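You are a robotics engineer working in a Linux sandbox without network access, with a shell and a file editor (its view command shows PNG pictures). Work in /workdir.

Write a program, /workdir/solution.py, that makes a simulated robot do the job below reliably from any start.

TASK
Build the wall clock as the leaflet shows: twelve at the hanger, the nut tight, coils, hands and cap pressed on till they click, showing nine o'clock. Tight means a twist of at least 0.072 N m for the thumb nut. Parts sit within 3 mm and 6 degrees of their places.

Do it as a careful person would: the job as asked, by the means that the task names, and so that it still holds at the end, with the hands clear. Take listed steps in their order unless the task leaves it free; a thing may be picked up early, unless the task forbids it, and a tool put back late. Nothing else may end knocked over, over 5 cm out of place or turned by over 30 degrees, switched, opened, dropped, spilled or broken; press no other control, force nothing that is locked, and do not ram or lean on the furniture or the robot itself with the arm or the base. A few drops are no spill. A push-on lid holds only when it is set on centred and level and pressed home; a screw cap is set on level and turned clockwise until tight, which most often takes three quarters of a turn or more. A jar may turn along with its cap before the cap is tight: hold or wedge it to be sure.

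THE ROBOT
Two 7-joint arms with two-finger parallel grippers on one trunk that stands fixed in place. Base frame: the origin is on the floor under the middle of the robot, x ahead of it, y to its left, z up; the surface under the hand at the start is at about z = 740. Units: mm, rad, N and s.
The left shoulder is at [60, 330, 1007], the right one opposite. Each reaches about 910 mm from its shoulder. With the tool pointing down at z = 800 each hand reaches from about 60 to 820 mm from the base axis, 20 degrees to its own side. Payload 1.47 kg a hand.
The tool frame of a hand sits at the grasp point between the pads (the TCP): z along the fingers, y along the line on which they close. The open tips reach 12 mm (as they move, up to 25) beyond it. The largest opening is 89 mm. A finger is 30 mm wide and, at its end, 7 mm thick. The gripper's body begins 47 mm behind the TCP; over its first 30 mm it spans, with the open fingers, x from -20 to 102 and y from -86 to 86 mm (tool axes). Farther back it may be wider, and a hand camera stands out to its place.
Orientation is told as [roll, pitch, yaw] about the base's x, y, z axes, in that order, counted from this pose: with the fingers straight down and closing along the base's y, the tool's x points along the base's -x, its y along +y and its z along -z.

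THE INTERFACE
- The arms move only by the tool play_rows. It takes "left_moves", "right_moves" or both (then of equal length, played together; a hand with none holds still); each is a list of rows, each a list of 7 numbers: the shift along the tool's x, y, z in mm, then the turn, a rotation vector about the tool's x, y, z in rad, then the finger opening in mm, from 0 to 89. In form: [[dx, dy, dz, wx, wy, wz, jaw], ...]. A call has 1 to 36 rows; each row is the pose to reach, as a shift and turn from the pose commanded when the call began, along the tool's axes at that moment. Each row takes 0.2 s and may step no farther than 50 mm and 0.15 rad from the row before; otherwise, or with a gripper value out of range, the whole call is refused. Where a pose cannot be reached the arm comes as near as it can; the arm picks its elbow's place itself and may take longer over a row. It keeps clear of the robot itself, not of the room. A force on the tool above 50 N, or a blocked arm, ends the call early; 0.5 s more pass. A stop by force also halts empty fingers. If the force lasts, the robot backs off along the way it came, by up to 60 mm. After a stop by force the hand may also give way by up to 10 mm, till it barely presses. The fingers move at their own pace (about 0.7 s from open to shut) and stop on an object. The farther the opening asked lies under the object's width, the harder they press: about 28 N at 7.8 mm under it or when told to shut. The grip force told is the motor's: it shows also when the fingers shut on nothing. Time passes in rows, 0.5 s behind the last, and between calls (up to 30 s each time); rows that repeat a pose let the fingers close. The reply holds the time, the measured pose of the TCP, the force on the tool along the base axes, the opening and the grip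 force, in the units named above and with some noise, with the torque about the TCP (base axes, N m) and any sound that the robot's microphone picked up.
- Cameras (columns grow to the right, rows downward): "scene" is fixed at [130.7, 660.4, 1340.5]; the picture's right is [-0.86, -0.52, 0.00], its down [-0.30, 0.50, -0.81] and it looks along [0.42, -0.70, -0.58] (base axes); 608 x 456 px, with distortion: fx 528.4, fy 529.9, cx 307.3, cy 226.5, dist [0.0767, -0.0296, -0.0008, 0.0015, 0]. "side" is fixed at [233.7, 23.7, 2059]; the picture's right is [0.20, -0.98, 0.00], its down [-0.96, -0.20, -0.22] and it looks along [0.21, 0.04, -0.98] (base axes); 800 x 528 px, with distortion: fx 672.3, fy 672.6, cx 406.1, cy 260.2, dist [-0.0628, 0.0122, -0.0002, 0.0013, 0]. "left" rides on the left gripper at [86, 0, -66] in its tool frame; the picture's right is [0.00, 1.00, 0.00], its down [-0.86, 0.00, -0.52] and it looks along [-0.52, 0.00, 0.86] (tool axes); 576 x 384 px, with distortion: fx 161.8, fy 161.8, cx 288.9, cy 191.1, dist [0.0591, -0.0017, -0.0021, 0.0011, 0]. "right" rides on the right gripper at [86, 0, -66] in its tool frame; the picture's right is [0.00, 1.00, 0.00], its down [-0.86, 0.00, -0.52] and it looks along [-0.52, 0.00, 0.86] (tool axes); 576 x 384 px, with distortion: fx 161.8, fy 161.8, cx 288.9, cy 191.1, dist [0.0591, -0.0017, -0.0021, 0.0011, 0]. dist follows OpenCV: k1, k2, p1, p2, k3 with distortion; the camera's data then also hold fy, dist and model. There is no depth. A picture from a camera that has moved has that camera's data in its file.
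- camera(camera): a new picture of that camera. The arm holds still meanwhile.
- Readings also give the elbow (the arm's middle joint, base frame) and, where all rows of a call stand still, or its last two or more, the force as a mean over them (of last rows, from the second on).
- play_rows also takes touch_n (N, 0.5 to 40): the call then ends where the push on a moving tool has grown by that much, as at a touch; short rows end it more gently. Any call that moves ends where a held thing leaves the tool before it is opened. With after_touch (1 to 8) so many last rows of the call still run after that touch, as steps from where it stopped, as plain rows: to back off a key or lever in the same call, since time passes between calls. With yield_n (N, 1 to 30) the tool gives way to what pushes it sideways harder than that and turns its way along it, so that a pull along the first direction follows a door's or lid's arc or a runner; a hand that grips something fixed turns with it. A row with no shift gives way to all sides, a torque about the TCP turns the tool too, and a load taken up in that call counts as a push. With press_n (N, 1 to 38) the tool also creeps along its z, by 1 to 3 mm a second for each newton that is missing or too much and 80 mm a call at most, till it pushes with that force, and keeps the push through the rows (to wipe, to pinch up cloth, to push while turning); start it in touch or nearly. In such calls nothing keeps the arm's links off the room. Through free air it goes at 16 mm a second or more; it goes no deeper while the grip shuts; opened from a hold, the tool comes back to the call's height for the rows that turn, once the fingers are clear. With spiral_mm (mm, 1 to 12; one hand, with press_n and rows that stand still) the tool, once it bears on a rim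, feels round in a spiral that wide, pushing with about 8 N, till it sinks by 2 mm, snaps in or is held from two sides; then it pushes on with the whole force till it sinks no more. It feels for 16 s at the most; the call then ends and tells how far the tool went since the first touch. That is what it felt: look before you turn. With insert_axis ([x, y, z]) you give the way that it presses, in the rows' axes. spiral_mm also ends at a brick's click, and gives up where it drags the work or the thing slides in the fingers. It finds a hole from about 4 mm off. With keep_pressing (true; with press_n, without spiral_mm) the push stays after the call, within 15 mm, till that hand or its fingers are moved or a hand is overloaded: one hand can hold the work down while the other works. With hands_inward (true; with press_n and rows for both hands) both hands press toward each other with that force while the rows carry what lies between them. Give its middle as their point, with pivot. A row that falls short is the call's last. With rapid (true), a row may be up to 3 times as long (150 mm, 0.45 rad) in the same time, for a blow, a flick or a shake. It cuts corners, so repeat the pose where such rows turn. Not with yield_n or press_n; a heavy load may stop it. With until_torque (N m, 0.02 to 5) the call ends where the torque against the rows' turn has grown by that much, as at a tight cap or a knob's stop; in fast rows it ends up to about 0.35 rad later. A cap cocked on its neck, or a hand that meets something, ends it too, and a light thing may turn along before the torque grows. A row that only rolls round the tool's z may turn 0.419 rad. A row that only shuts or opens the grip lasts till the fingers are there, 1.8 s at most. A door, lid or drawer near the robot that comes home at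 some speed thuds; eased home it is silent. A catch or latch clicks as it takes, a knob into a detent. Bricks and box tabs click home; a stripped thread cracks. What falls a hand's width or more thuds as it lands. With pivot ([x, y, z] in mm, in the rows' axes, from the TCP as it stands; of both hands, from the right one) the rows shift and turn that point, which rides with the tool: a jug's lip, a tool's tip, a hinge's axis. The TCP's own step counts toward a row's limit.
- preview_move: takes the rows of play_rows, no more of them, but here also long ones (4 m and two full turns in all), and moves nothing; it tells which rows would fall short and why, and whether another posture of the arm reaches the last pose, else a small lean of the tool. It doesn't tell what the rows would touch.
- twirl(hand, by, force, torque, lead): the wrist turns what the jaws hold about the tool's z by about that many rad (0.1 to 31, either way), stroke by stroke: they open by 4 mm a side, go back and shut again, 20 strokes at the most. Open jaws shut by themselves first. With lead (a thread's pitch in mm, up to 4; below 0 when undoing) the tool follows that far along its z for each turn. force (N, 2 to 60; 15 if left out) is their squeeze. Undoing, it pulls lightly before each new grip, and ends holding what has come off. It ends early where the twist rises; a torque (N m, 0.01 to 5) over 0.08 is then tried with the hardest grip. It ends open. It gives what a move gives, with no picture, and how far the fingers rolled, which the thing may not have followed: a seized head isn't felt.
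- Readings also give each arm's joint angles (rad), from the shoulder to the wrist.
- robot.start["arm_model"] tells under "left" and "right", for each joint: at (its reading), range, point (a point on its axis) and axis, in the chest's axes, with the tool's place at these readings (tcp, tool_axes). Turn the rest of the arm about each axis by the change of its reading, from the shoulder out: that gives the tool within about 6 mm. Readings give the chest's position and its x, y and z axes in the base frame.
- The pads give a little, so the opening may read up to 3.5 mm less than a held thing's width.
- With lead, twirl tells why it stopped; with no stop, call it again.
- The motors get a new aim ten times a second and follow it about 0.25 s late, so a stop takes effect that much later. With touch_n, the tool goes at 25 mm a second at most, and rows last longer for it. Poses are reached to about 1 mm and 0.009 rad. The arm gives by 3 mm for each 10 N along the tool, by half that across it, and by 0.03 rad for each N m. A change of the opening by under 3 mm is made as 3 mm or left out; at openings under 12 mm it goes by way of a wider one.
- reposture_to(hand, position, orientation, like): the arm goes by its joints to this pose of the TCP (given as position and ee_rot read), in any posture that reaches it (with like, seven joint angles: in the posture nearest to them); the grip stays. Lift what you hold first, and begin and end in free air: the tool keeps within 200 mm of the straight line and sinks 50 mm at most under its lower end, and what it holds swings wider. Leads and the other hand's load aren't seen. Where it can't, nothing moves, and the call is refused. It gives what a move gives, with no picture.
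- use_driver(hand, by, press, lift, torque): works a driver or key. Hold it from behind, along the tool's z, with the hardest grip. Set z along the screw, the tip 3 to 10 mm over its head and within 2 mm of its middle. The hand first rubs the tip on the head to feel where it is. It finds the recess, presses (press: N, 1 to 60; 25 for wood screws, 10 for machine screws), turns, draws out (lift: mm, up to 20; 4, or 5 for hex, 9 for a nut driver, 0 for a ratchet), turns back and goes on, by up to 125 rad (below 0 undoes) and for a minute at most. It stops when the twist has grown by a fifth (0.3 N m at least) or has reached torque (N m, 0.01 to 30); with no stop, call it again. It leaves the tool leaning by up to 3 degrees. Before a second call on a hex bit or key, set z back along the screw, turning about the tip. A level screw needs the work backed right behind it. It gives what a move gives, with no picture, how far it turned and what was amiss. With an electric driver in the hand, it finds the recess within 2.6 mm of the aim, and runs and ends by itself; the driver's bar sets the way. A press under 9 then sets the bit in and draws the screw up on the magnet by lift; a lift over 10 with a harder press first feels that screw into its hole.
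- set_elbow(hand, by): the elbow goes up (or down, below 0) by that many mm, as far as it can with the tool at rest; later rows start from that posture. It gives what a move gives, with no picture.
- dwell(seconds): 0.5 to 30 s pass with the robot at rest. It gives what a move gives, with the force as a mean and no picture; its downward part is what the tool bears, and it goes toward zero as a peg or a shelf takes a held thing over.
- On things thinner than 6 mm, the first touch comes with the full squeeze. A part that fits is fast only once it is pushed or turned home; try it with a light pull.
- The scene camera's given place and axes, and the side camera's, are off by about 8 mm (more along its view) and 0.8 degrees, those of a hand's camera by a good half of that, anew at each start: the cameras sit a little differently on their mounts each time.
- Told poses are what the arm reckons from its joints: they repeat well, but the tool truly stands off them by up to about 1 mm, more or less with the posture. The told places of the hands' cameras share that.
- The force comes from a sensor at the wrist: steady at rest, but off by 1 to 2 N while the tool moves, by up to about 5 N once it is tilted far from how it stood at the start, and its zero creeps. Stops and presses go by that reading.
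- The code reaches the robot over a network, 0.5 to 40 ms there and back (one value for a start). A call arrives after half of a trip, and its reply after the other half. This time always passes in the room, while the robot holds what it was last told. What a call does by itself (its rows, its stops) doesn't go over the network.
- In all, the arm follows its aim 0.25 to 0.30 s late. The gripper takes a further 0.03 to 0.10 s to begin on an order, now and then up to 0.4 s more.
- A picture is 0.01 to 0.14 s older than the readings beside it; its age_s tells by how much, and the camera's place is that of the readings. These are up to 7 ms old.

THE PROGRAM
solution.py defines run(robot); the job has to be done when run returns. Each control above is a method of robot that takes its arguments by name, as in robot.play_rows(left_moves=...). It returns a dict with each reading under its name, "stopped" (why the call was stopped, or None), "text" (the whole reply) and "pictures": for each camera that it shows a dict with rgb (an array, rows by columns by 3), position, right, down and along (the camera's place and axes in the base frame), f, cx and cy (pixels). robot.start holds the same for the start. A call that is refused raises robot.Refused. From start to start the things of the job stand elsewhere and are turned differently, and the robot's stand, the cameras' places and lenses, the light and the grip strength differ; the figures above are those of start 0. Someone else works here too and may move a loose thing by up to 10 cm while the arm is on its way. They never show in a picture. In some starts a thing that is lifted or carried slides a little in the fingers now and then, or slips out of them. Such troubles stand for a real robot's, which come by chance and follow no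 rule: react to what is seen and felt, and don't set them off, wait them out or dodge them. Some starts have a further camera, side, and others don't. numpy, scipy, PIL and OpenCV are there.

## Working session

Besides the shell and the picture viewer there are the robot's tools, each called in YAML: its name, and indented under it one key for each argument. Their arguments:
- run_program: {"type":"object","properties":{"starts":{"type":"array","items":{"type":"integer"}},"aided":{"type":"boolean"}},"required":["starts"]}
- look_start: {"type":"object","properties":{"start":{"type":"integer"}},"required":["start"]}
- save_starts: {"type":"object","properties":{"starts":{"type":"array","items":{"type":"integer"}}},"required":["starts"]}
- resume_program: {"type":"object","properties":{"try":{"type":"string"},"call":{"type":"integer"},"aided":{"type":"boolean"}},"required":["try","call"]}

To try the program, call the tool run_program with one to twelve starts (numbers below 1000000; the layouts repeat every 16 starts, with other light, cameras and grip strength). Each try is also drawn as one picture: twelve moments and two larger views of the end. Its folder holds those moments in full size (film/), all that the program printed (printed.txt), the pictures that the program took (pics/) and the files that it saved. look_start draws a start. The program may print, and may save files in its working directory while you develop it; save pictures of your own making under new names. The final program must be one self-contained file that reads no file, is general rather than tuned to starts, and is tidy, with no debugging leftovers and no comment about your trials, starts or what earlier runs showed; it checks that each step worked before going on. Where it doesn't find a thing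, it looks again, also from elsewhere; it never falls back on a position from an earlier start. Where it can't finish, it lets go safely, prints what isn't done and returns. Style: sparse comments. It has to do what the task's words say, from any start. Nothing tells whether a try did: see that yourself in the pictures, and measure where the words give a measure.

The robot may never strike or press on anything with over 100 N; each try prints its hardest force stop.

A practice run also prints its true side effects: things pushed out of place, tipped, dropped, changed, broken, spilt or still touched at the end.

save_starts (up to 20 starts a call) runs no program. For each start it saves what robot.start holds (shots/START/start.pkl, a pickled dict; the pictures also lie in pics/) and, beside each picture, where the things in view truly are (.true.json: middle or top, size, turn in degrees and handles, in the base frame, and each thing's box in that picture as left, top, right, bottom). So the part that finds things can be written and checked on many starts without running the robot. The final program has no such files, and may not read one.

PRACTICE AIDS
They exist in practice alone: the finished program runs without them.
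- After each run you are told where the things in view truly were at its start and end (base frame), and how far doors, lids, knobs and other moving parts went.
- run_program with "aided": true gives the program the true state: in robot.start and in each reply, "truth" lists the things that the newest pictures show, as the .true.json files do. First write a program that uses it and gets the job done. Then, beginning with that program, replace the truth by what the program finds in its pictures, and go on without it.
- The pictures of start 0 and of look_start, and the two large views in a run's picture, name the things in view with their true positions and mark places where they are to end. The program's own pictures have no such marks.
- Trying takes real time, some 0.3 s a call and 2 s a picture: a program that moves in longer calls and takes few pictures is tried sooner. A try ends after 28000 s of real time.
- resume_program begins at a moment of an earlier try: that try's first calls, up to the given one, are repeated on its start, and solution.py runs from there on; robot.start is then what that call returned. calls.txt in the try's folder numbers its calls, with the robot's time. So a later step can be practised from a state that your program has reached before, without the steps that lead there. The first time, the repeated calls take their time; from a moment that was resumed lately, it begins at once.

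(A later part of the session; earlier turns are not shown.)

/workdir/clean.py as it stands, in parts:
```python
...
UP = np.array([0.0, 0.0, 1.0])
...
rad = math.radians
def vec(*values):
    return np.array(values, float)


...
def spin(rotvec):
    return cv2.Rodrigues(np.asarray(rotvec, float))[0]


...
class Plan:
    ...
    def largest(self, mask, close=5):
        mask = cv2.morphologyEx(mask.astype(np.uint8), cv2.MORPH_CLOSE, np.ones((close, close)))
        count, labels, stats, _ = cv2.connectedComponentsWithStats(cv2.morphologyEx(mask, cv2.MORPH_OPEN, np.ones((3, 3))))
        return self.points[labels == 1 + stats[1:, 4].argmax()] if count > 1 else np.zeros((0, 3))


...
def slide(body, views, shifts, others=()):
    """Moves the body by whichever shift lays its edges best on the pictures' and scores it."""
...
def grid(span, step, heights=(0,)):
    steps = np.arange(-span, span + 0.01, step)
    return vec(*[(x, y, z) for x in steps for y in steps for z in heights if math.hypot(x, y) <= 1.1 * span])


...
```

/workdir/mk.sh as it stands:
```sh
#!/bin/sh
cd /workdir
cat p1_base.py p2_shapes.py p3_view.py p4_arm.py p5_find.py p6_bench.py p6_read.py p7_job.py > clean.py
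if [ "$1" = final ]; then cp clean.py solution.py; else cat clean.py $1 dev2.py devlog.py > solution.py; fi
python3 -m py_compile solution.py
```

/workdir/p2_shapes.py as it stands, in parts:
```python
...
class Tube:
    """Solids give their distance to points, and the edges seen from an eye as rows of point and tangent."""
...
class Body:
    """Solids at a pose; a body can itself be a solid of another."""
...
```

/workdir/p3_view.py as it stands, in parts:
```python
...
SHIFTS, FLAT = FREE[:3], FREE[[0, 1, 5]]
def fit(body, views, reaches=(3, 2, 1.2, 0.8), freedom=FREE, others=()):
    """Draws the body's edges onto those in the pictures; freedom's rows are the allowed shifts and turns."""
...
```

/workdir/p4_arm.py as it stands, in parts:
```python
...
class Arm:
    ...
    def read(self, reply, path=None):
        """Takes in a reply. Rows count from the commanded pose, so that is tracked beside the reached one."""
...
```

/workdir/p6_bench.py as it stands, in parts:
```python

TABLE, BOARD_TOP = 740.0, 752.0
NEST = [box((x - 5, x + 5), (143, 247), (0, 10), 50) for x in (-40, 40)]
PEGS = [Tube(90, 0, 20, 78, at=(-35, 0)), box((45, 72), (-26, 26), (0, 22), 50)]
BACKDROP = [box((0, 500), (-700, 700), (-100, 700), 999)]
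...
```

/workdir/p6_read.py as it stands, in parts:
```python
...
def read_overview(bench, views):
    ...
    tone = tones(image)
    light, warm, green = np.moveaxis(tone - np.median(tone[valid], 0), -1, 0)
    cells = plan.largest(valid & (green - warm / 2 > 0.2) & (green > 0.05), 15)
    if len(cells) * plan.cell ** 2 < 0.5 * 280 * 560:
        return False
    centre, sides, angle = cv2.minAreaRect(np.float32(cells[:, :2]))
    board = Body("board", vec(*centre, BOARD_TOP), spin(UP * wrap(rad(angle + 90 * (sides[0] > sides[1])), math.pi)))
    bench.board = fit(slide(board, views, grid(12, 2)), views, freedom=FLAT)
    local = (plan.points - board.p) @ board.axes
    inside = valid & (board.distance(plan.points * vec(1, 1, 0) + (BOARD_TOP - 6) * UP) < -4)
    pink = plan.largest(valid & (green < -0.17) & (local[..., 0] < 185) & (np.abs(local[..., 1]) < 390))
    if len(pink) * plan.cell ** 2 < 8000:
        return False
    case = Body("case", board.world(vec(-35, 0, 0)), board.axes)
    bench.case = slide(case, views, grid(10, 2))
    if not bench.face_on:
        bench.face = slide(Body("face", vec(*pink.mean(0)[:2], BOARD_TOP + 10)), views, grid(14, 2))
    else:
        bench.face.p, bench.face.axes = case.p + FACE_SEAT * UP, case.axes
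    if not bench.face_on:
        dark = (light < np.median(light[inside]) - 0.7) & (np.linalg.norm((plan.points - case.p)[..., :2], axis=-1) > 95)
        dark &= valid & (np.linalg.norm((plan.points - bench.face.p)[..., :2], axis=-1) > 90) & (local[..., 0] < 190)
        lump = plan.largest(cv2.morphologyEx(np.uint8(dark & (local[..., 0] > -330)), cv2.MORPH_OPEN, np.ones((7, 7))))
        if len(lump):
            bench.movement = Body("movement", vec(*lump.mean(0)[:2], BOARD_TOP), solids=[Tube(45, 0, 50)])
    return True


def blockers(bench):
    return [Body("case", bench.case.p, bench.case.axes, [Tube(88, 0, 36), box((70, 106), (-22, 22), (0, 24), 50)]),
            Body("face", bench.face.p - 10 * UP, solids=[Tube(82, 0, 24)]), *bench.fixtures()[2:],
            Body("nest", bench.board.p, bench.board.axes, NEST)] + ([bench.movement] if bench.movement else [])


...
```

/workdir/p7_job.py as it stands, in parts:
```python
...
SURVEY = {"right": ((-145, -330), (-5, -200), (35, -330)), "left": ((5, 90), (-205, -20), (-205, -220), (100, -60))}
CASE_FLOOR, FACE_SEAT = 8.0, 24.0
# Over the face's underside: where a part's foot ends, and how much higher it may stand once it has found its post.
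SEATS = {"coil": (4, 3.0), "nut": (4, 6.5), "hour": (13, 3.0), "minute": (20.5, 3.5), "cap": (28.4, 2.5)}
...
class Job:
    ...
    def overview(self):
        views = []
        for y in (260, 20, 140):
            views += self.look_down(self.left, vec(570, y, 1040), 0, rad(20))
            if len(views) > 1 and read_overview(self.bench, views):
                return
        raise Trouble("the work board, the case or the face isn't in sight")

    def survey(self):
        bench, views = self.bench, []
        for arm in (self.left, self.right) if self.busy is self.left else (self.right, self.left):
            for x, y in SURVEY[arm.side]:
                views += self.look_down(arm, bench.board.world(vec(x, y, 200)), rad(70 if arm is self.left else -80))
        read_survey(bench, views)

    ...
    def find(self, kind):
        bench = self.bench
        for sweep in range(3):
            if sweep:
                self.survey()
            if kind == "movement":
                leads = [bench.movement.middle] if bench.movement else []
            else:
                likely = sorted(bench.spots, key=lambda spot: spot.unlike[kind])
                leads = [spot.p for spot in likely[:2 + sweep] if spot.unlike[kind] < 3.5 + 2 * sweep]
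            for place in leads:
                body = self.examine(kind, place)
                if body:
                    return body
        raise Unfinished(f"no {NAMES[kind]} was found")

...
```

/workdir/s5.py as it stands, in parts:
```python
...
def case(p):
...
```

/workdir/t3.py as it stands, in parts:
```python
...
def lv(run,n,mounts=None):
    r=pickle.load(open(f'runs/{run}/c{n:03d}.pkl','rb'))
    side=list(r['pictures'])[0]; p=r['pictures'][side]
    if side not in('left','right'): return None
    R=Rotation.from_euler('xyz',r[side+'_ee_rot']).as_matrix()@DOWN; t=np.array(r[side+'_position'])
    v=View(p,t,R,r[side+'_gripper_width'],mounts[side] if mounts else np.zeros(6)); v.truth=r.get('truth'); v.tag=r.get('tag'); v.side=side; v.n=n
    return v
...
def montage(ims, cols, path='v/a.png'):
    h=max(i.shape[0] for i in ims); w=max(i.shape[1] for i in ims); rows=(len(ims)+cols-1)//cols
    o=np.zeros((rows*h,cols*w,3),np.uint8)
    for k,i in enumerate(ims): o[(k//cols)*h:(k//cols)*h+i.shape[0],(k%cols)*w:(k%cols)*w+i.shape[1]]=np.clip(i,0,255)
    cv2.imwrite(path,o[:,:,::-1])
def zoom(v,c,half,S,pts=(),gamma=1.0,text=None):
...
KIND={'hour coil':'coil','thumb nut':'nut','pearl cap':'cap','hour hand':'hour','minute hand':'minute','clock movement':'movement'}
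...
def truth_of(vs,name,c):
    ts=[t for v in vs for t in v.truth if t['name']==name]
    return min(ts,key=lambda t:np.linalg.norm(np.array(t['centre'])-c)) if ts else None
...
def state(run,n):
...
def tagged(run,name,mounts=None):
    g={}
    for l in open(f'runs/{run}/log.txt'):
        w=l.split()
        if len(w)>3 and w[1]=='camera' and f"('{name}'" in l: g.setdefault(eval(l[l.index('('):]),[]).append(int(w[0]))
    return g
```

View /workdir/v/a.png

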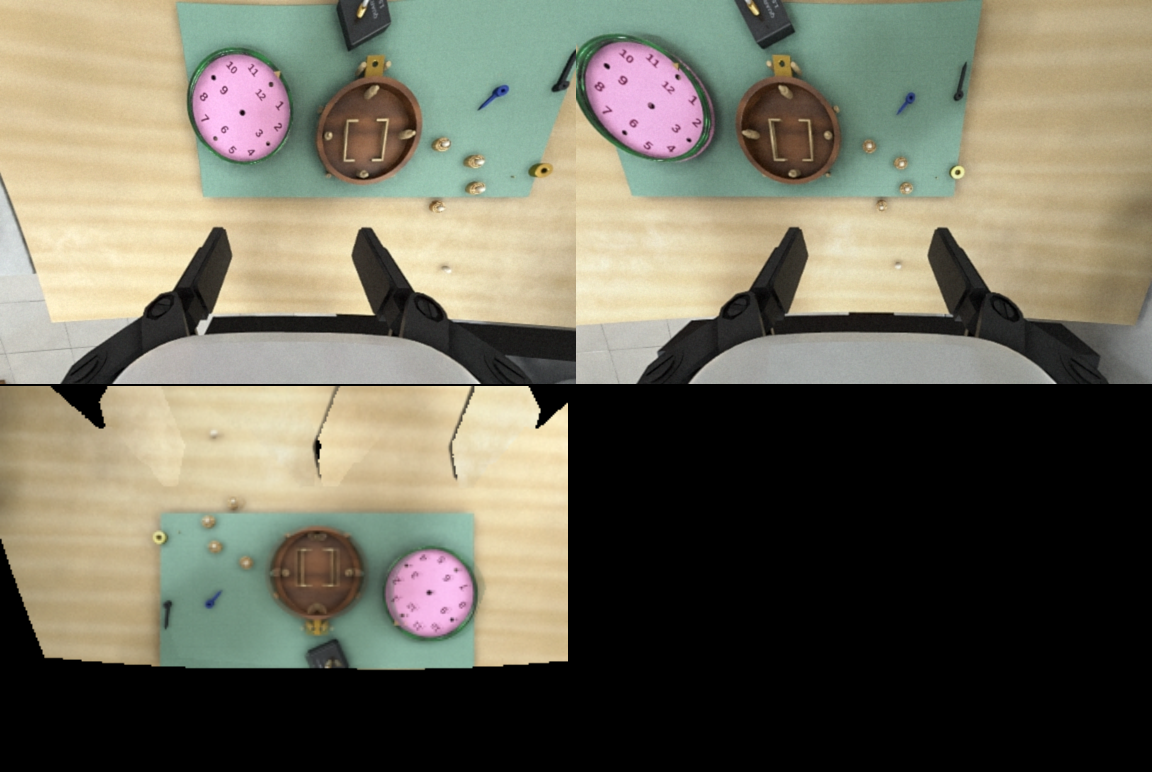

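```bash
cd /workdir && python3 - <<'E'
s=open('p6_read.py').read()
a=s.index("    local = (plan.points - board.p)"); b=s.index("def blockers")
s=s[:a]+'''    local = (plan.points - board.p) @ board.axes
    near = valid & (np.abs(local[..., 0] + 70) < 255) & (np.abs(local[..., 1]) < 400)
    inside = valid & (np.abs(local[..., :2]) < (136, 276)).all(-1)
    pink = plan.largest(near & (green < -0.17))
    brown = plan.largest(inside & (green - warm / 2 < 0.03) & ((green > -0.17) | bench.face_on), 9)
    if min(len(pink), len(brown)) * plan.cell ** 2 < 8000:
        return False
    if bench.face_on:
        bench.face.p = vec(*pink.mean(0)[:2], BOARD_TOP + FACE_SEAT)
        bench.case.p = slide(bench.face, views, grid(14, 2)).p - FACE_SEAT * UP
        return True
    cases = [slide(Body("case", brown.mean(0), spin(UP * rad(yaw))), views, grid(14, 2)) for yaw in range(0, 360, 6)]
    bench.case = fit(max(cases, key=lambda case: case.score), views, freedom=FLAT)
    bench.face = slide(Body("face", pink.mean(0) + 10 * UP), views, grid(14, 2))
    dark = near & (light < np.median(light[inside]) - 0.4) & (warm < 0.1) & (green < 0.1)
    dark &= np.linalg.norm((plan.points - bench.face.p)[..., :2], axis=-1) > 88
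    lump = plan.largest(cv2.morphologyEx(np.uint8(dark), cv2.MORPH_OPEN, np.ones((7, 7))))
    bench.movement = Body("movement", lump.mean(0), solids=[Tube(45, 0, 50)]) if len(lump) else None
    return True


'''+s[b:]
open('p6_read.py','w').write(s)
s=open('p7_job.py').read()
s=s.replace("vec(570, y, 1040), 0, rad(20)","vec(610, y, 1080), 0, rad(35)").replace("CASE_FLOOR, FACE_SEAT = 8.0, 24.0\n","")
s=s.replace("""            if sweep:
                self.survey()
""","""            if sweep:
                self.overview() if kind == "movement" else self.survey()
""")
open('p7_job.py','w').write(s)
s=open('p6_bench.py').read()
s=s.replace("TABLE, BOARD_TOP = 740.0, 752.0\n","TABLE, BOARD_TOP = 740.0, 752.0\nCASE_FLOOR, FACE_SEAT = 8.0, 24.0\n")
open('p6_bench.py','w').write(s)
E
./mk.sh
```

```text
(no output)
```

run_program:
  starts: [10]
  aided: true

```text
start 10: the program ran to its end; ended at 1528 s after 626 calls; force stops 0; side effects: none; picture: runs/015_start10/film.png
truly, at the start (base frame, mm): clock movement middle [763.0, 160.0, 776.0], turned 24.0 degrees; pink clock face middle [643.0, 335.0, 768.0], turned -140.0 degrees; hour coil middle [483.0, -9.0, 748.0], turned 17.0 degrees; hour coil middle [520.0, -52.0, 760.0], turned 154.0 degrees; hour coil middle [593.0, 15.0, 760.0], turned -90.0 degrees; hour coil middle [564.0, -40.0, 760.0], turned 110.0 degrees; thumb nut middle [548.0, -137.0, 756.0], turned -118.0 degrees; hour hand middle [656.0, -41.0, 755.0], turned -41.0 degrees; minute hand middle [686.0, -126.0, 755.0], turned -96.0 degrees; pearl cap middle [356.0, -45.0, 746.0], turned -52.0 degrees; clock case middle [621.0, 140.0, 769.0], turned -90.0 degrees; green work board middle [643.0, 140.0, 757.0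], turned -90.0 degrees
truly, at the end (base frame, mm): clock movement middle [602.0, 141.0, 785.0], turned -91.0 degrees; pink clock face middle [610.0, 140.0, 782.0], turned -91.0 degrees; hour coil middle [609.0, 81.0, 788.0], turned -68.0 degrees; hour coil middle [670.0, 140.0, 788.0], turned -163.0 degrees; hour coil middle [611.0, 201.0, 788.0], turned 63.0 degrees; hour coil middle [550.0, 142.0, 788.0], turned -40.0 degrees; thumb nut middle [610.0, 141.0, 784.0], turned -113.0 degrees; hour hand middle [610.0, 154.0, 793.0], turned -89.0 degrees; minute hand middle [630.0, 141.0, 801.0], turned -90.0 degrees; pearl cap middle [610.0, 141.0, 810.0], turned -29.0 degrees
[0.3 0.3 0.5] T0 dyaw 0.0 [2.3s]
  #546 t1340 plan_fitting az -152 lean 0 x_up 0.00 pt [ 0.   0.  22.9] jaw 24 [0.0s]
  #553 t1358 descend_and_shut left width 12.0 [0.1s]
  #562 t1373 sight_post shaft p[608.9 141.8 760. ] yaw -0.6 tilt 0 sc 0.39 clock face p[608.8 141.5 776. ] yaw -0.6 tilt 0 sc 0.35 | err [ 0.8 -0.5  0.4] T0 dyaw 0.4 [0.4s]
  #566 t1381 held_as_seen expected [609.3 142.2 814.3] seen minute p[609.3 142.2 814.3] yaw 4.3 tilt 0 sc 0.00 | err [-0.7  0.7 -1.3] T0 dyaw 0.3 [0.1s]
  #567 t1382 hover [609.  141.8 823. ] [0.1s]
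  #568 t1384 lower short 12.3 foot [608.6 141.6 807.3] F [-0.1  0.   1.1] [0.0s]
  #570 t1393 lower short 2.5 foot [608.5 141.1 797.5] F [0.  0.  1.3] [0.0s]
  #570 t1393 ease_in off [-0.3 -0.8  1. ] [0.0s]
  #571 t1394 press_home True foot [609.8 141.4 795.2] [0.0s]
  #581 t1416 locate (T0 0.36) (T45 0.34) (T60 0.33) (T45 0.33) (T45 0.33) cap p[356.7 -45.2 740. ] yaw 8.6 tilt 0 sc 0.36 | err [ 0.7 -0.2 -0.3] T0 [1.1s]
  #589 t1436 locate (T0 0.38) (T45 0.36) (T45 0.36) (T45 0.36) (T60 0.36) cap p[356.7 -45.3 740. ] yaw 6.8 tilt 0 sc 0.38 | err [ 0.7 -0.3 -0.3] T0 [1.6s]
  #589 t1436 examine cap at [361. -46. 740.] -> cap p[356.7 -45.3 740. ] yaw 6.8 tilt 0 sc 0.38 | err [ 0.7 -0.3 -0.3] T0 [3.1s]
  #589 t1436 plan_fitting az -45 lean 0 x_up 0.00 pt [ 0.   0.  21.3] jaw 25 [0.0s]
again: the cap has moved
  #599 t1463 locate (T0 0.39) (T60 0.37) (T45 0.37) (T60 0.37) (T75 0.37) cap p[356.7 -45.  740. ] yaw 3.3 tilt 0 sc 0.39 | err [ 0.7 -0.  -0.3] T0 [1.2s]
  #605 t1481 locate (T0 0.37) (T45 0.36) (T60 0.36) (T60 0.36) (T45 0.35) cap p[356.7 -45.1 740. ] yaw 6.7 tilt 0 sc 0.37 | err [ 0.7 -0.1 -0.3] T0 [1.6s]
  #605 t1481 examine cap at [359. -45. 740.] -> cap p[356.7 -45.1 740. ] yaw 6.7 tilt 0 sc 0.37 | err [ 0.7 -0.1 -0.3] T0 [3.2s]
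  #605 t1481 plan_fitting az -45 lean 0 x_up 0.00 pt [ 0.   0.  21.3] jaw 25 [0.0s]
  #609 t1493 descend_and_shut left width 12.8 [0.1s]
  #616 t1508 sight_post shaft p[609.7 141.5 760. ] yaw -0.6 tilt 0 sc 0.36 clock face p[609.7 141.4 776. ] yaw -0.6 tilt 0 sc 0.36 | err [0.7 0.4 0.4] T0 dyaw 0.4 [0.5s]
  #620 t1516 held_as_seen expected [610.2 141.  813.9] seen cap p[610.2 141.  813.9] yaw 29.8 tilt 0 sc 0.00 | err [ 0.2 -0.  -0.4] T0 [0.1s]
  #621 t1517 hover [609.4 141.5 830.9] [0.1s]
  #622 t1520 lower short 2.5 foot [610.  141.4 805.4] F [-0.2  0.   1.7] [0.0s]
  #622 t1520 ease_in off [ 0.4 -0.1  1. ] [0.0s]
  #623 t1522 press_home True foot [611.2 141.1 802.7] [0.0s]
  #626 t1528 END
```

```bash
cd /workdir && cut -c1-210 runs/015_start10/printed.txt | grep -v " locate " | head -120; ls runs/015_start10 | grep -v pkl; du -sh runs/015_start10; df -h . | tail -1
```

```text
  #6 t13 overview board p[642.  143.6 752. ] yaw -0.4 tilt 0 sc 0.09 | err [-1.   3.6  0. ] T0 / case p[607.5 138.9 752. ] yaw 0.0 tilt 0 sc 0.39 | err [-0.5 -1.1  0. ] T0 / face p[642.2 332.9 762. ] yaw 0.0 ti
  #30 t58 sight_face face p[642.8 335.4 761.7] yaw -50.0 tilt 0 sc 0.56 | err [-0.2  0.4  0.1] T0 dyaw -0.0 [0.5s]
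  #38 t75 sight_case case p[608.  140.5 752. ] yaw 0.0 tilt 0 sc 0.51 | err [-0.   0.5  0. ] T0 [0.7s]
  #56 t106 survey cap(360,-45|0.24|1.3) coil(490,-7|0.51|2.1) coil(523,-53|0.44|0.7) nut(550,-137|0.53|1.8) coil(566,-39|0.58|1.6) coil(593,14|0.57|1.5) hour(664,-48|0.56|0.4) minute(669,-124|0.52|0.8) [2.3s]
  #56 t106 prepare mounts [ 5.34 -1.59 -2.68  0.13 -0.61  0.01] [-1.56 -0.38  1.08 -0.06 -0.13 -0.43] [5.2s]
  #73 t149 examine movement at [741. 156. 760.] -> None [3.9s]
  #77 t159 overview board p[643.1 141.3 752. ] yaw 0.0 tilt 0 sc 0.39 | err [0.1 1.3 0. ] T0 / case p[608.3 140.7 752. ] yaw -0.0 tilt 0 sc 0.54 | err [0.3 0.7 0. ] T0 / face p[644.7 336.1 762. ] yaw 0.0 tilt 0
  #85 t178 examine movement at [745. 156. 760.] -> movement p[760.1 167.7 752. ] yaw 114.1 tilt 0 sc 0.51 | err [0.3 0.4 0.3] T0 dyaw 0.1 [1.8s]
  #85 t178 plan_fitting None [0.0s]
  #85 t178 plan_ferry left az -156 lean 15 x_up -0.26 pt [ 0.   0.  14.7] jaw 68 [1.1s]
  #89 t186 descend_and_shut left width 56.0 [0.1s]
  #90 t187 plan_laying [653.9  10.  781.8] z_axis [-0.09  0.15 -0.98] -> movement p[646.7   6.4 754.5] yaw -148.1 tilt 5 sc 0.00 | err [-110.6 -147.5  -17.3] T0 dyaw 97.9 [0.0s]
  #92 t195 lower short 0.3 foot [647.1   6.5 754.3] F [0.  0.1 1.6] [0.0s]
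  #106 t221 examine movement at [654.  11. 762.] -> movement p[646.9   6.3 752. ] yaw -148.5 tilt 0 sc 0.50 | err [-0.3  0.5  0.3] T0 dyaw -0.5 [1.7s]
  #106 t221 plan_fitting az -58 lean 0 x_up 0.00 pt [ 0.   0.  19.4] jaw 68 [0.0s]
  #111 t234 descend_and_shut left width 56.0 [0.1s]
  #120 t252 sight_case case p[608.1 140.4 752. ] yaw -0.0 tilt 0 sc 0.42 | err [0.1 0.4 0. ] T0 [0.7s]
  #122 t256 held_as_seen expected [607.8 140.9 776. ] seen movement p[607.7 140.6 776. ] yaw 0.5 tilt 0 sc 0.36 | err [-0.3 -0.4  0.3] T0 dyaw 0.5 [0.1s]
  #123 t256 hover [600.2 140.7 792.1] [0.1s]
  #124 t260 lower short 1.7 foot [608.4 140.3 760.2] F [0.1 0.2 0.2] [0.0s]
  #124 t260 ease_in off [ 0.3 -0.1  0.2] [0.0s]
  #134 t276 sight_case case p[608.  140.6 752. ] yaw -0.0 tilt 0 sc 0.45 | err [-0.   0.5  0. ] T0 [0.6s]
  #142 t292 sight_face face p[642.9 335.4 761.9] yaw -50.0 tilt 0 sc 0.60 | err [-0.1  0.4  0.3] T0 dyaw 0.0 [0.5s]
  #147 t305 descend_and_shut left width 8.0 [0.1s]
  #150 t310 held_as_seen expected [608.9 140.9 815.7] seen dial p[608.7 140.9 815.7] yaw -0.0 tilt 0 sc 0.78 | err [0.7 0.9 0.1] T0 dyaw -0.0 [0.1s]
  #151 t310 hover [634.5 212.1 805.6] [0.1s]
  #152 t313 lower short -0.1 foot [607.8 140.7 791.6] F [ 0.   0.2 -0.1] [0.0s]
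  #153 t317 lower short 0.2 foot [608.6 141.3 783.9] F [ 0.2  0.  -0.2] [0.0s]
  #154 t320 lower short 0.5 foot [608.4 140.9 776. ] F [-0.1  0.7  0.6] [0.0s]
  #164 t342 examine coil at [524. -53. 752.] -> coil p[520.2 -51.3 752. ] yaw -4.6 tilt 0 sc 0.59 | err [0.2 0.7 0.2] T0 [1.3s]
  #164 t342 plan_fitting az -45 lean 0 x_up 0.00 pt [ 7.5  0.  22.3] jaw 33 [1.3s]
  #170 t357 descend_and_shut left width 21.2 [0.1s]
  #177 t372 sight_post pin p[668.6 141.  776. ] yaw 0.1 tilt 0 sc 0.24 clock face p[608.6 140.8 776. ] yaw 0.1 tilt 0 sc 0.34 | err [ 0.6 -0.2  0.4] T0 dyaw 0.1 [0.4s]
  #179 t377 held_as_seen expected [668.6 141.4 791.3] seen coil p[668.6 141.4 791.3] yaw 37.5 tilt 0 sc 0.00 | err [-0.4  0.4  0.5] T0 [0.1s]
  #180 t378 hover [661.3 141.4 805.7] [0.1s]
  #181 t381 lower short 3.1 foot [668.3 140.9 781.6] F [-0.2 -0.3  0.9] [0.0s]
  #181 t381 ease_in off [-0.4 -0.2  1.6] [0.0s]
  #182 t382 press_home True foot [669.8 140.5 779.4] [0.0s]
  #196 t410 examine coil at [594.  15. 752.] -> coil p[592.6  15.5 752. ] yaw -10.5 tilt 0 sc 0.59 | err [-0.4  0.5  0.2] T0 [1.5s]
  #196 t410 plan_fitting az -75 lean 0 x_up 0.00 pt [ 7.5  0.  22.3] jaw 33 [0.9s]
  #200 t422 descend_and_shut left width 20.8 [0.1s]
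  #207 t436 sight_post pin p[608.8 200.7 776. ] yaw 0.1 tilt 0 sc 0.34 clock face p[608.7 140.9 776. ] yaw 0.1 tilt 0 sc 0.34 | err [-0.3 -0.1  0.4] T0 dyaw 0.1 [0.4s]
  #211 t442 held_as_seen expected [608.7 200.8 790.9] seen coil p[608.7 200.8 790.9] yaw 150.2 tilt 0 sc 0.00 | err [-0.3 -0.2 -0.9] T0 [0.1s]
  #212 t442 hover [608.2 193.1 806.2] [0.1s]
  #213 t446 lower short 2.4 foot [608.6 200.3 780.9] F [-0.1 -0.3  1.1] [0.0s]
  #213 t446 ease_in off [-0.2 -0.4  0.9] [0.0s]
  #214 t447 press_home True foot [609.1 199.8 778.6] [0.0s]
  #224 t467 examine coil at [567. -39. 752.] -> coil p[564.5 -39.5 752. ] yaw 7.8 tilt 0 sc 0.58 | err [0.5 0.5 0.2] T0 [1.3s]
  #224 t467 plan_fitting az -30 lean 0 x_up 0.00 pt [ 7.5  0.  22.3] jaw 33 [1.6s]
  #230 t483 descend_and_shut left width 22.0 [0.1s]
  #237 t499 sight_post pin p[548.8 140.8 776. ] yaw 0.1 tilt 0 sc 0.35 clock face p[609.5 140.8 776. ] yaw 0.1 tilt 0 sc 0.36 | err [ 0.5 -0.2  0.4] T0 dyaw 0.1 [0.4s]
  #242 t512 held_as_seen expected [549.  140.8 791. ] seen coil p[549.  140.8 791. ] yaw -142.4 tilt 0 sc 0.00 | err [ 0.  -0.2 -0.8] T3 [0.1s]
  #243 t513 hover [556.1 140.8 806.1] [0.1s]
  #244 t516 lower short 2.1 foot [549.4 140.6 780.6] F [-0.1  0.2  1.1] [0.0s]
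  #244 t516 ease_in off [ 0.6 -0.2  0.6] [0.0s]
  #245 t518 press_home True foot [549.4 140.4 778.7] [0.0s]
  #257 t540 examine coil at [490.  -7. 740.] -> coil p[483.1  -8.9 740. ] yaw 15.4 tilt 0 sc 0.51 | err [0.1 0.1 0.2] T0 [1.3s]
  #257 t540 plan_fitting az -15 lean 0 x_up 0.00 pt [ 7.5  0.  22.3] jaw 33 [0.2s]
  #261 t550 descend_and_shut left width 21.2 [0.1s]
  #270 t569 sight_post pin p[609.4  80.5 776. ] yaw -0.0 tilt 0 sc 0.33 clock face p[609.7 141.  776. ] yaw -0.0 tilt 0 sc 0.36 | err [-0.3 -0.   0.4] T0 dyaw -0.0 [0.5s]
  #274 t576 held_as_seen expected [609.6  80.8 792.1] seen coil p[609.6  80.8 792.1] yaw -60.1 tilt 0 sc 0.00 | err [ 0.6 -0.2  0.3] T0 [0.1s]
  #275 t577 hover [609.5  87.6 806.4] [0.1s]
  #276 t579 lower short 3.0 foot [609.3  80.6 781.5] F [0.  0.3 1.2] [0.0s]
  #276 t579 ease_in off [-0.2  0.1  1.5] [0.0s]
  #279 t584 press_home False foot [612.1  78.9 778.4] [0.0s]
again: the coil didn't click
  #280 t585 plan_laying [542.2  15.1 778.4] z_axis [ 0.  0. -1.] -> coil p[548.1  11.2 752. ] yaw -2.6 tilt 0 sc 0.00 | err [-60.9 -69.8 -46.8] T1 [0.0s]
  #282 t592 lower short 0.3 foot [547.7  11.2 751.8] F [0.1 0.1 0.7] [0.0s]
  #292 t616 examine coil at [548.  11. 752.] -> coil p[546.8  11.1 752. ] yaw -1.0 tilt 0 sc 0.61 | err [-0.2  0.1  0.2] T0 [1.4s]
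  #292 t616 plan_fitting az -30 lean 0 x_up 0.00 pt [ 7.5  0.  22.3] jaw 33 [1.7s]
  #298 t632 descend_and_shut left width 20.8 [0.1s]
  #307 t651 sight_post pin p[608.4  80.5 776. ] yaw -0.1 tilt 0 sc 0.28 clock face p[609.7 141.1 776. ] yaw -0.1 tilt 0 sc 0.36 | err [0.7 0.1 0.4] T0 dyaw 0.9 [0.4s]
  #310 t659 held_as_seen expected [608.2  80.9 791.2] seen coil p[608.2  80.9 791.2] yaw -59.8 tilt 0 sc 0.00 | err [ 0.2 -0.1 -0.6] T2 [0.1s]
  #311 t660 hover [608.2  88.1 806.4] [0.1s]
  #312 t663 lower short 2.6 foot [608.7  80.1 781.1] F [-0.1  0.2  1.7] [0.0s]
  #312 t663 ease_in off [ 0.4 -0.4  1.1] [0.0s]
  #313 t664 press_home True foot [609.4  80.3 778.7] [0.0s]
  #323 t685 examine nut at [ 551. -138.  740.] -> nut p[ 548.5 -136.7  752. ] yaw -0.0 tilt 0 sc 0.66 | err [0.5 0.3 0. ] T0 [1.2s]
  #323 t685 plan_fitting az -45 lean 0 x_up 0.00 pt [ 0.   0.  22.5] jaw 34 [0.0s]
  #327 t696 descend_and_shut left width 20.8 [0.1s]
  #334 t711 sight_post shaft p[610.2 140.7 760. ] yaw -0.2 tilt 0 sc 0.37 clock face p[609.7 140.3 776. ] yaw -0.2 tilt 0 sc 0.36 | err [ 0.7 -0.7  0.4] T0 dyaw 0.8 [0.5s]
  #338 t719 held_as_seen expected [610.5 140.3 814.1] seen nut p[610.5 140.3 814.1] yaw 22.7 tilt 0 sc 0.00 | err [-0.5  0.3  0.1] T1 [0.1s]
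  #339 t720 hover [609.3 141.  806.1] [0.1s]
  #340 t726 lower short 6.3 foot [610.  140.9 784.8] F [0.  0.3 1. ] [0.0s]
  #340 t726 ease_in off [-0.2  0.2  4.8] [0.0s]
  #365 t918 examine hour at [664. -48. 752.] -> hour p[665.2 -50.1 752. ] yaw 178.2 tilt 0 sc 0.37 | err [-3.3 -7.7  0.5] T0 dyaw 39.2 [2.5s]
  #365 t918 plan_fitting az 178 lean 0 x_up 0.00 pt [ 0.   0.  22.9] jaw 26 [0.0s]
again: the grip missed the hour hand
  #386 t972 examine hour at [664. -49. 752.] -> hour p[663.8 -59.8 752. ] yaw 130.6 tilt 0 sc 0.58 | err [-0.3 -0.3  0.5] T0 dyaw -0.4 [1.1s]
  #386 t972 plan_fitting None [0.0s]
  #386 t972 plan_ferry right az -49 lean 0 x_up 0.00 pt [ 0.   0.  22.9] jaw 26 [0.5s]
  #391 t986 descend_and_shut right width 14.0 [0.1s]
  #392 t988 plan_laying [554.    0.1 778.3] z_axis [ 0.  0. -1.] -> hour p[553.9   0.1 752. ] yaw -146.2 tilt 0 sc 0.00 | err [-112.4   41.2  -19.4] T1 dyaw 89.8 [0.0s]
  #394 t995 lower short 0.3 foot [553.9   0.4 751.8] F [-0.4  1.7 -0.1] [0.0s]
  #407 t1025 examine hour at [548.  -3. 752.] -> hour p[553.2   0.3 752. ] yaw -153.4 tilt 0 sc 0.61 | err [-0.   0.7  0.5] T0 dyaw -0.4 [1.1s]
  #407 t1025 plan_fitting az -153 lean 0 x_up 0.00 pt [ 0.   0.  22.9] jaw 26 [0.0s]
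  #413 t1036 descend_and_shut left width 14.0 [0.1s]
  #420 t1049 sight_post shaft p[609.5 142.2 760. ] yaw -0.4 tilt 0 sc 0.43 clock face p[608.9 141.5 776. ] yaw -0.4 tilt 0 sc 0.36 | err [-0.1  0.5  0.4] T0 dyaw -0.4 [0.5s]
  #424 t1054 held_as_seen expected [609.4 142.4 813.9] seen hour p[609.4 142.4 813.9] yaw 95.6 tilt 0 sc 0.00 | err [ 0.1 -1.1 -0.6] T1 dyaw -1.4 [0.1s]
  #425 t1055 hover [609.6 142.2 815.1] [0.1s]
  #426 t1060 lower short 7.0 foot [609.5 141.8 794.5] F [-0.5 -0.9  0.5] [0.0s]
  #428 t1068 lower short 1.8 foot [609.7 141.8 789.3] F [-0.8 -1.3  4.8] [0.0s]
  #428 t1068 ease_in off [ 0.1 -0.4  0.3] [0.0s]
  #429 t1070 press_home True foot [610.  141.5 788. ] [0.0s]
  #446 t1115 examine minute at [ 669. -125.  752.] -> None [2.2s]
  #461 t1140 survey cap(360,-45|0.24|1.3) minute(669,-124|0.52|0.7) [2.0s]
  #476 t1181 examine minute at [ 670. -125.  752.] -> None [2.2s]
  #493 t1228 examine minute at [361. -46. 740.] -> None [0.5s]
  #508 t1252 survey cap(360,-46|0.25|1.6) minute(669,-124|0.52|0.8) [1.8s]
  #518 t1273 examine minute at [ 670. -125.  752.] -> minute p[ 666.2 -124.3  752. ] yaw -5.9 tilt 0 sc 0.63 | err [ 0.1 -0.3  0.5] T0 dyaw 0.1 [0.9s]
  #518 t1273 plan_fitting None [0.0s]
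  #518 t1273 plan_ferry right az 174 lean 0 x_up 0.00 pt [ 0.   0.  22.9] jaw 24 [0.5s]
  #522 t1282 descend_and_shut right width 12.0 [0.1s]
  #523 t1283 plan_laying [574.8 -11.6 778.1] z_axis [ 0.  0. -1.] -> minute p[575.1 -11.4 752.1] yaw -148.3 tilt 0 sc 0.00 | err [-128.   105.1  -21.4] T0 dyaw -138.3 [0.0s]
  #525 t1292 lower short 0.0 foot [574.8 -11.4 751.6] F [-0.2  1.3  0.2] [0.0s]
  #546 t1340 examine minute at [563. -19. 752.] -> minute p[573.9 -11.3 752. ] yaw -152.0 tilt 0 sc 0.61 | err [0.3 0.3 0.5] T0 dyaw 0.0 [2.3s]
  #546 t1340 plan_fitting az -152 lean 0 x_up 0.00 pt [ 0.   0.  22.9] jaw 24 [0.0s]
  #553 t1358 descend_and_shut left width 12.0 [0.1s]
  #562 t1373 sight_post shaft p[608.9 141.8 760. ] yaw -0.6 tilt 0 sc 0.39 clock face p[608.8 141.5 776. ] yaw -0.6 tilt 0 sc 0.35 | err [ 0.8 -0.5  0.4] T0 dyaw 0.4 [0.4s]
  #566 t1381 held_as_seen expected [609.3 142.2 814.3] seen minute p[609.3 142.2 814.3] yaw 4.3 tilt 0 sc 0.00 | err [-0.7  0.7 -1.3] T0 dyaw 0.3 [0.1s]
calls.txt
film
film.png
log.txt
pics
printed.txt
solution.py
202M	runs/015_start10
/dev/vda        252G  2.5G   79G   3% /
```

View /workdir/runs/015_start10/film.png

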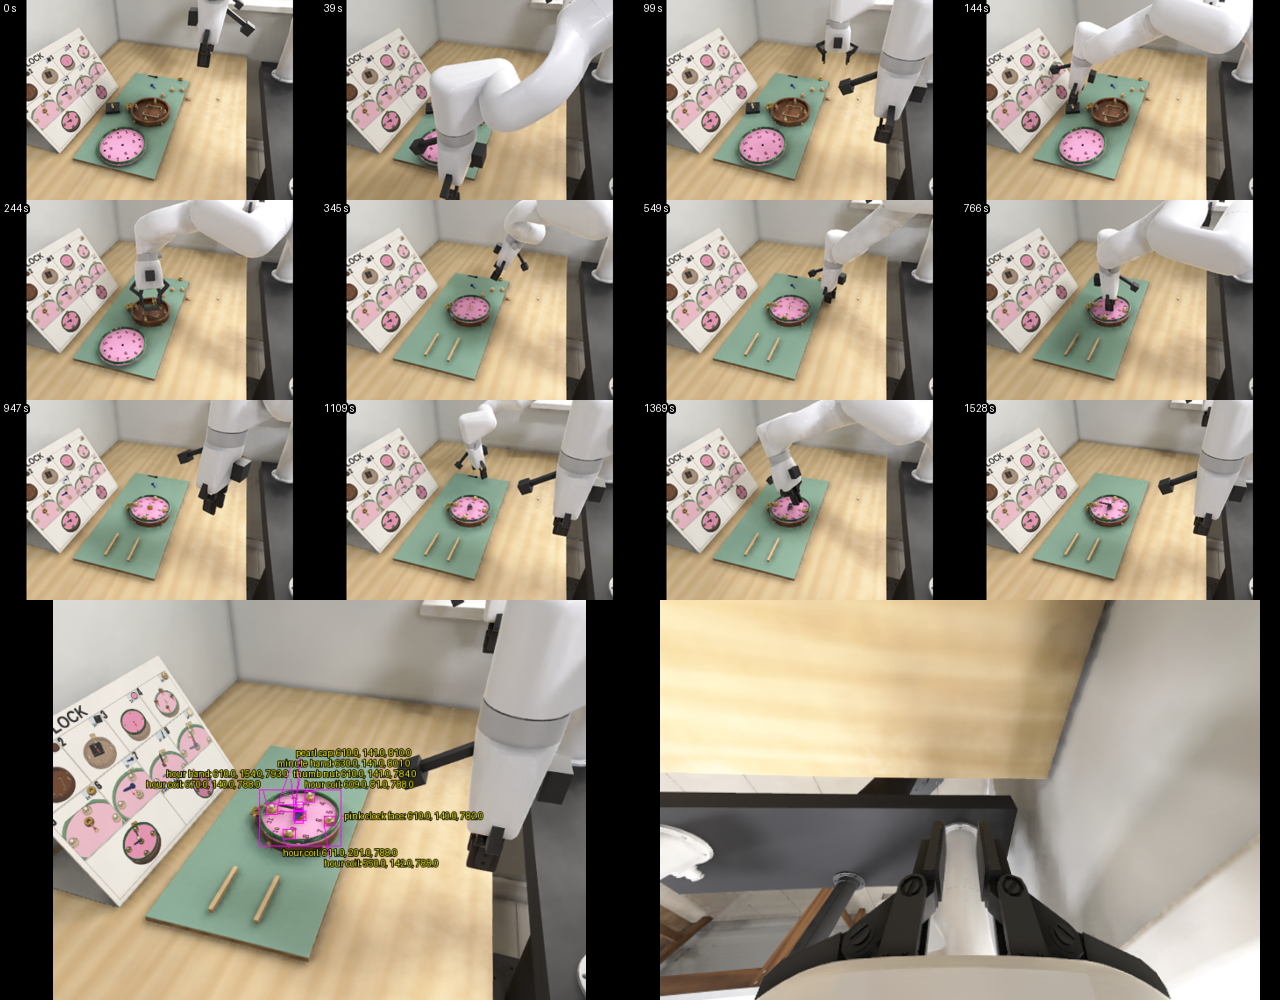

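```bash
cd /workdir && sed -n '/^27[5-9] /p;/^18[0-3] /p;/^34[0-9] /p;/^42[6-9] /p' runs/015_start10/log.txt | cut -c1-330; grep " locate " runs/015_start10/printed.txt | cut -c1-200 | grep -v coil; cat > s13.py <<'E'
exec(open('/workdir/t3.py').read())
run=sys.argv[1]; ims=[]
G=tagged(run,'examine')
for n in map(int,sys.argv[2].split(',')):
    key=[k for k,v in G.items() if v[0]-3<=n<=v[-1]+1][-1]; b,m=state(run,G[key][-1]); vs=[lv(run,k,m) for k in G[key]]
    name=[k for k,v in KIND.items() if v==key[1]][0]; t=truth_of(vs,name,vs[0].tcp)
    ims+=[zoom(v,t['centre'],50,2,[],gamma=0.8,text=(v.n,v.side)) for v in vs]+[np.zeros((200,200,3))]*(7-len(vs))
montage(ims,7)
E
python3 s13.py 015_start10 73,365,446,476,589
```

```text
180 play_rows left=(1, [0.01, 0.05, -0.05, -0.0, -0.0, -0.0, 0.0]) -> 378.1 [660.9, 141.8, 816.9] [-0.003, 0.004, 3.089] [-0.2, 0.0, 0.2] [-0.02, -0.03, -0.01] 21.2 28.8 []
181 play_rows left=(12, [-0.0, 0.03, 13.1, 0.0, 0.0, 0.0, 0.0]) touch_n=3.0 -> 380.8 [660.9, 141.2, 807.3] [-0.002, 0.004, 3.089] [-0.2, -0.3, 0.9] [0.0, -0.04, 0.0] 21.2 28.2 ["stopped in row 11 (left hand): the force on the tool changed by as much as was asked; the commanded pose now lies on the row's line, as far along as the
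182 play_rows left=(5, [0.0, 0.0, 0.0, 0.0, 0.0, 0.0, 0.0]) press_n=22 -> 382.4 [662.4, 140.9, 805.1] [0.0, 0.003, 3.088] [-8.7, 2.3, 21.4] [0.05, 0.37, 0.0] 20.4 28.7 ['heard: snap']
183 play_rows left=(3, [0.0, 0.0, 0.0, 0.0, 0.0, 0.0, 26.4]) -> 384.6 [662.4, 141.0, 805.1] [-0.002, 0.002, 3.089] [-0.1, 0.1, 0.4] [-0.04, -0.02, 0.0] 26.8 0.1 []
275 play_rows left=(1, [0.05, 0.02, 0.08, -0.0, -0.0, -0.0, 0.0]) -> 576.6 [608.8, 87.8, 818.3] [-0.003, 0.004, 1.56] [-0.1, 0.1, 0.3] [-0.03, -0.04, 0.01] 21.2 27.5 []
276 play_rows left=(12, [-0.03, 0.0, 13.1, 0.0, 0.0, 0.0, 0.0]) touch_n=3.0 -> 579.4 [609.3, 87.7, 807.9] [-0.002, 0.004, 1.56] [0.0, 0.3, 1.2] [-0.07, -0.03, 0.0] 21.2 28.3 ["stopped in row 11 (left hand): the force on the tool changed by as much as was asked; the commanded pose now lies on the row's line, as far along as the t
277 play_rows left=(5, [0.0, 0.0, 0.0, 0.0, 0.0, 0.0, 0.0]) press_n=22 -> 580.9 [611.1, 86.3, 805.0] [-0.005, 0.002, 1.56] [-8.4, 5.0, 24.6] [0.07, 0.46, 0.03] 20.4 27.5 []
278 play_rows left=(5, [0.0, 0.0, 0.0, 0.0, 0.0, 0.0, 0.0]) press_n=28 -> 582.5 [611.5, 86.2, 804.9] [-0.007, 0.005, 1.559] [-10.5, 5.0, 32.5] [0.59, 0.38, 0.02] 20.4 27.9 []
279 play_rows left=(5, [0.0, 0.0, 0.0, 0.0, 0.0, 0.0, 0.0]) press_n=35 -> 584.1 [612.0, 86.0, 804.8] [-0.007, 0.002, 1.56] [-13.4, 6.4, 37.0] [0.32, 0.47, 0.09] 20.4 27.5 []
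340 play_rows left=(31, [0.07, 0.07, 35.9, 0.0, 0.0, 0.0, 0.0]) touch_n=3.0 -> 726.4 [609.1, 141.2, 810.9] [-0.002, 0.0, 2.751] [0.0, 0.3, 1.0] [-0.12, -0.02, 0.02] 20.8 28.1 ["stopped in row 29 (left hand): the force on the tool changed by as much as was asked; the commanded pose now lies on the row's line, as far along as the 
341 twirl hand=left by=12.0 force=20.0 torque=0.1 lead=0.8 -> 766.1 [608.4, 140.8, 808.8] [0.003, -0.012, 0.162] [-0.2, 0.0, 0.9] [-0.02, -0.04, 0.01] 32.0 0.2 ['fingers rolled: 12.008', 'strokes: 5']
342 play_rows left=(19, [-0.94, 0.1, 0.01, -0.02, 0.01, -2.59, 32.0]) -> 770.5 [609.2, 141.5, 809.2] [0.0, -0.005, 2.749] [0.0, -0.1, 1.0] [-0.01, -0.03, 0.01] 32.4 0.1 []
343 twirl hand=left by=12.0 force=20.0 torque=0.1 lead=0.8 -> 810.5 [608.0, 141.4, 807.8] [0.002, 0.0, 0.167] [0.0, -0.2, 0.5] [0.01, -0.02, 0.01] 32.4 0.1 ['fingers rolled: 12.008', 'strokes: 5']
344 play_rows left=(19, [-1.23, -0.56, -0.0, -0.0, -0.0, -2.58, 32.4]) -> 814.8 [609.7, 141.2, 807.7] [-0.001, 0.0, 2.756] [0.0, 0.1, 0.6] [-0.03, -0.03, 0.01] 32.4 0.1 []
345 twirl hand=left by=12.0 force=20.0 torque=0.1 lead=0.8 -> 854.6 [608.1, 142.1, 807.0] [-0.004, -0.002, 0.174] [0.0, -0.2, 0.5] [0.02, -0.03, 0.01] 32.0 0.0 ['fingers rolled: 12.008', 'strokes: 5']
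346 play_rows left=(19, [-1.01, -1.24, 0.01, -0.01, -0.01, -2.57, 32.0]) -> 859.0 [609.3, 141.5, 806.6] [-0.002, -0.002, 2.751] [-0.4, 0.1, 0.5] [-0.04, -0.08, 0.01] 32.4 0.1 []
347 twirl hand=left by=12.0 force=20.0 torque=0.1 lead=0.8 -> 874.1 [609.4, 141.7, 806.7] [0.0, -0.007, 1.665] [-0.3, -0.4, 0.7] [0.05, -0.07, 0.02] 32.8 0.1 ['fingers rolled: 1.902', 'strokes: 3', 'stopped: the twist at the wrist rose to the torque asked for']
348 play_rows left=(4, [-0.31, 0.0, -45.0, 0.0, 0.0, 0.0, 32.8]) -> 875.4 [609.2, 142.1, 852.0] [-0.002, -0.007, 1.665] [-0.3, -0.1, 0.7] [0.0, -0.07, 0.01] 32.8 0.0 []
349 play_rows left=(16, [-267.17, 285.39, -146.57, -0.01, 0.0, -1.48, 32.8]) -> 879.2 [298.6, 379.0, 999.1] [-0.001, 0.0, -3.136] [0.3, -0.4, 0.7] [0.05, 0.01, 0.01] 32.8 0.1 []
426 play_rows left=(24, [0.06, 0.08, 26.9, 0.0, 0.0, 0.0, 0.0]) touch_n=3.0 -> 1059.7 [609.5, 141.8, 820.6] [-0.002, -0.002, -1.684] [-0.5, -0.9, 0.5] [-0.02, -0.02, 0.01] 14.0 27.7 ["stopped in row 20 (left hand): the force on the tool changed by as much as was asked; the commanded pose now lies on the row's line, as far along 
427 play_rows left=(35, [0.06, 0.0, 0.01, 0.0, 0.0, 0.0, 0.0]) press_n=3.0 -> 1067.2 [609.7, 141.8, 815.5] [0.0, -0.004, -1.684] [0.2, -2.2, 2.9] [-0.02, 0.03, 0.01] 14.0 28.1 []
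428 play_rows left=(3, [0.01, 0.0, 1.9, 0.0, 0.0, 0.0, 0.0]) touch_n=3.0 -> 1068.4 [609.7, 141.8, 815.4] [-0.002, -0.002, -1.683] [-0.8, -1.3, 4.8] [-0.02, 0.06, 0.01] 14.0 28.4 []
429 play_rows left=(5, [0.0, 0.0, 0.0, 0.0, 0.0, 0.0, 0.0]) press_n=22 -> 1069.9 [609.9, 141.5, 814.1] [0.002, -0.004, -1.684] [-9.0, 0.8, 21.1] [0.01, 0.28, -0.01] 14.0 27.7 ['heard: snap']
  #67 t135 locate (T0 0.33) (T0 0.33) (T0 0.33) movement p[760.3 167.6 752. ] yaw 40.0 tilt 0 sc 0.33 | err [-8.8  2.4  0.3] T0 dyaw -74.0 [1.3s]
  #73 t149 locate (T0 0.31) (T0 0.31) (T0 0.31) movement p[760.1 167.5 752. ] yaw 41.8 tilt 0 sc 0.31 | err [-8.8  2.2  0.3] T0 dyaw -72.2 [2.0s]
  #85 t178 locate (T0 0.51) (T0 0.32) (T0 0.32) movement p[760.1 167.7 752. ] yaw 114.1 tilt 0 sc 0.51 | err [0.3 0.4 0.3] T0 dyaw 0.1 [1.4s]
  #106 t221 locate (T0 0.50) (T0 0.50) (T0 0.49) movement p[646.9   6.3 752. ] yaw -148.5 tilt 0 sc 0.50 | err [-0.3  0.5  0.3] T0 dyaw -0.5 [1.5s]
  #323 t685 locate (T0 0.66) (T0 0.14) nut p[ 548.5 -136.7  752. ] yaw -0.0 tilt 0 sc 0.66 | err [0.5 0.3 0. ] T0 [0.9s]
  #357 t900 locate (T0 0.38) (T0 0.37) (T0 0.37) (T103 0.02) (T78 0.01) hour p[665.3 -50.1 752. ] yaw -158.9 tilt 0 sc 0.38 | err [ -2.4 -12.5   0.5] T0 dyaw 62.1 [0.8s]
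  #365 t918 locate (T0 0.37) (T0 0.36) (T0 0.36) (T138 0.19) (T154 0.11) hour p[665.2 -50.1 752. ] yaw 178.2 tilt 0 sc 0.37 | err [-3.3 -7.7  0.5] T0 dyaw 39.2 [1.0s]
  #386 t972 locate (T0 0.58) (T0 0.58) (T174 0.42) (T24 0.31) (T162 0.30) hour p[663.8 -59.8 752. ] yaw 130.6 tilt 0 sc 0.58 | err [-0.3 -0.3  0.5] T0 dyaw -0.4 [0.8s]
  #407 t1025 locate (T0 0.61) (T0 0.61) (T174 0.43) (T168 0.35) (T160 0.33) hour p[553.2   0.3 752. ] yaw -153.4 tilt 0 sc 0.61 | err [-0.   0.7  0.5] T0 dyaw -0.4 [0.8s]
  #440 t1098 locate (T0 0.26) (T0 0.26) (T0 0.25) (T136 0.06) (T45 0.01) minute p[ 666.2 -124.1  752. ] yaw 167.6 tilt 0 sc 0.26 | err [-39.3   6.2   0.5] T0 dyaw 173.6 [0.7s]
  #446 t1115 locate (T0 0.26) (T0 0.26) (T0 0.26) (T95 -0.03) (T71 -0.03) minute p[ 666.2 -124.1  752. ] yaw 177.5 tilt 0 sc 0.26 | err [-39.8   2.8   0.5] T0 dyaw -176.5 [0.9s]
  #470 t1166 locate (T0 0.26) (T0 0.26) (T0 0.26) (T135 0.03) (T45 0.01) minute p[ 666.3 -124.1  752. ] yaw -177.9 tilt 0 sc 0.26 | err [-39.7   1.2   0.5] T0 dyaw -171.9 [0.8s]
  #476 t1181 locate (T0 0.28) (T0 0.28) (T0 0.28) (T129 -0.09) (T127 -0.10) minute p[ 666.3 -124.1  752. ] yaw -149.9 tilt 0 sc 0.28 | err [-37.   -8.1   0.5] T0 dyaw -143.9 [1.0s]
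  #487 t1211 locate   [0.0s]
  #518 t1273 locate (T0 0.63) (T0 0.63) (T10 0.48) (T179 0.44) (T0 0.38) minute p[ 666.2 -124.3  752. ] yaw -5.9 tilt 0 sc 0.63 | err [ 0.1 -0.3  0.5] T0 dyaw 0.1 [0.7s]
  #538 t1322 locate (T0 0.32) (T0 0.32) (T0 0.32) (T91 0.06) (T135 0.06) minute p[574.  -11.4 752. ] yaw -158.1 tilt 0 sc 0.32 | err [-0.5  2.1  0.5] T0 dyaw -6.1 [0.7s]
  #546 t1340 locate (T0 0.61) (T0 0.61) (T0 0.61) (T61 0.11) (T61 0.09) minute p[573.9 -11.3 752. ] yaw -152.0 tilt 0 sc 0.61 | err [0.3 0.3 0.5] T0 dyaw 0.0 [0.9s]
  #581 t1416 locate (T0 0.36) (T45 0.34) (T60 0.33) (T45 0.33) (T45 0.33) cap p[356.7 -45.2 740. ] yaw 8.6 tilt 0 sc 0.36 | err [ 0.7 -0.2 -0.3] T0 [1.1s]
  #589 t1436 locate (T0 0.38) (T45 0.36) (T45 0.36) (T45 0.36) (T60 0.36) cap p[356.7 -45.3 740. ] yaw 6.8 tilt 0 sc 0.38 | err [ 0.7 -0.3 -0.3] T0 [1.6s]
  #599 t1463 locate (T0 0.39) (T60 0.37) (T45 0.37) (T60 0.37) (T75 0.37) cap p[356.7 -45.  740. ] yaw 3.3 tilt 0 sc 0.39 | err [ 0.7 -0.  -0.3] T0 [1.2s]
  #605 t1481 locate (T0 0.37) (T45 0.36) (T60 0.36) (T60 0.36) (T45 0.35) cap p[356.7 -45.1 740. ] yaw 6.7 tilt 0 sc 0.37 | err [ 0.7 -0.1 -0.3] T0 [1.6s]
```

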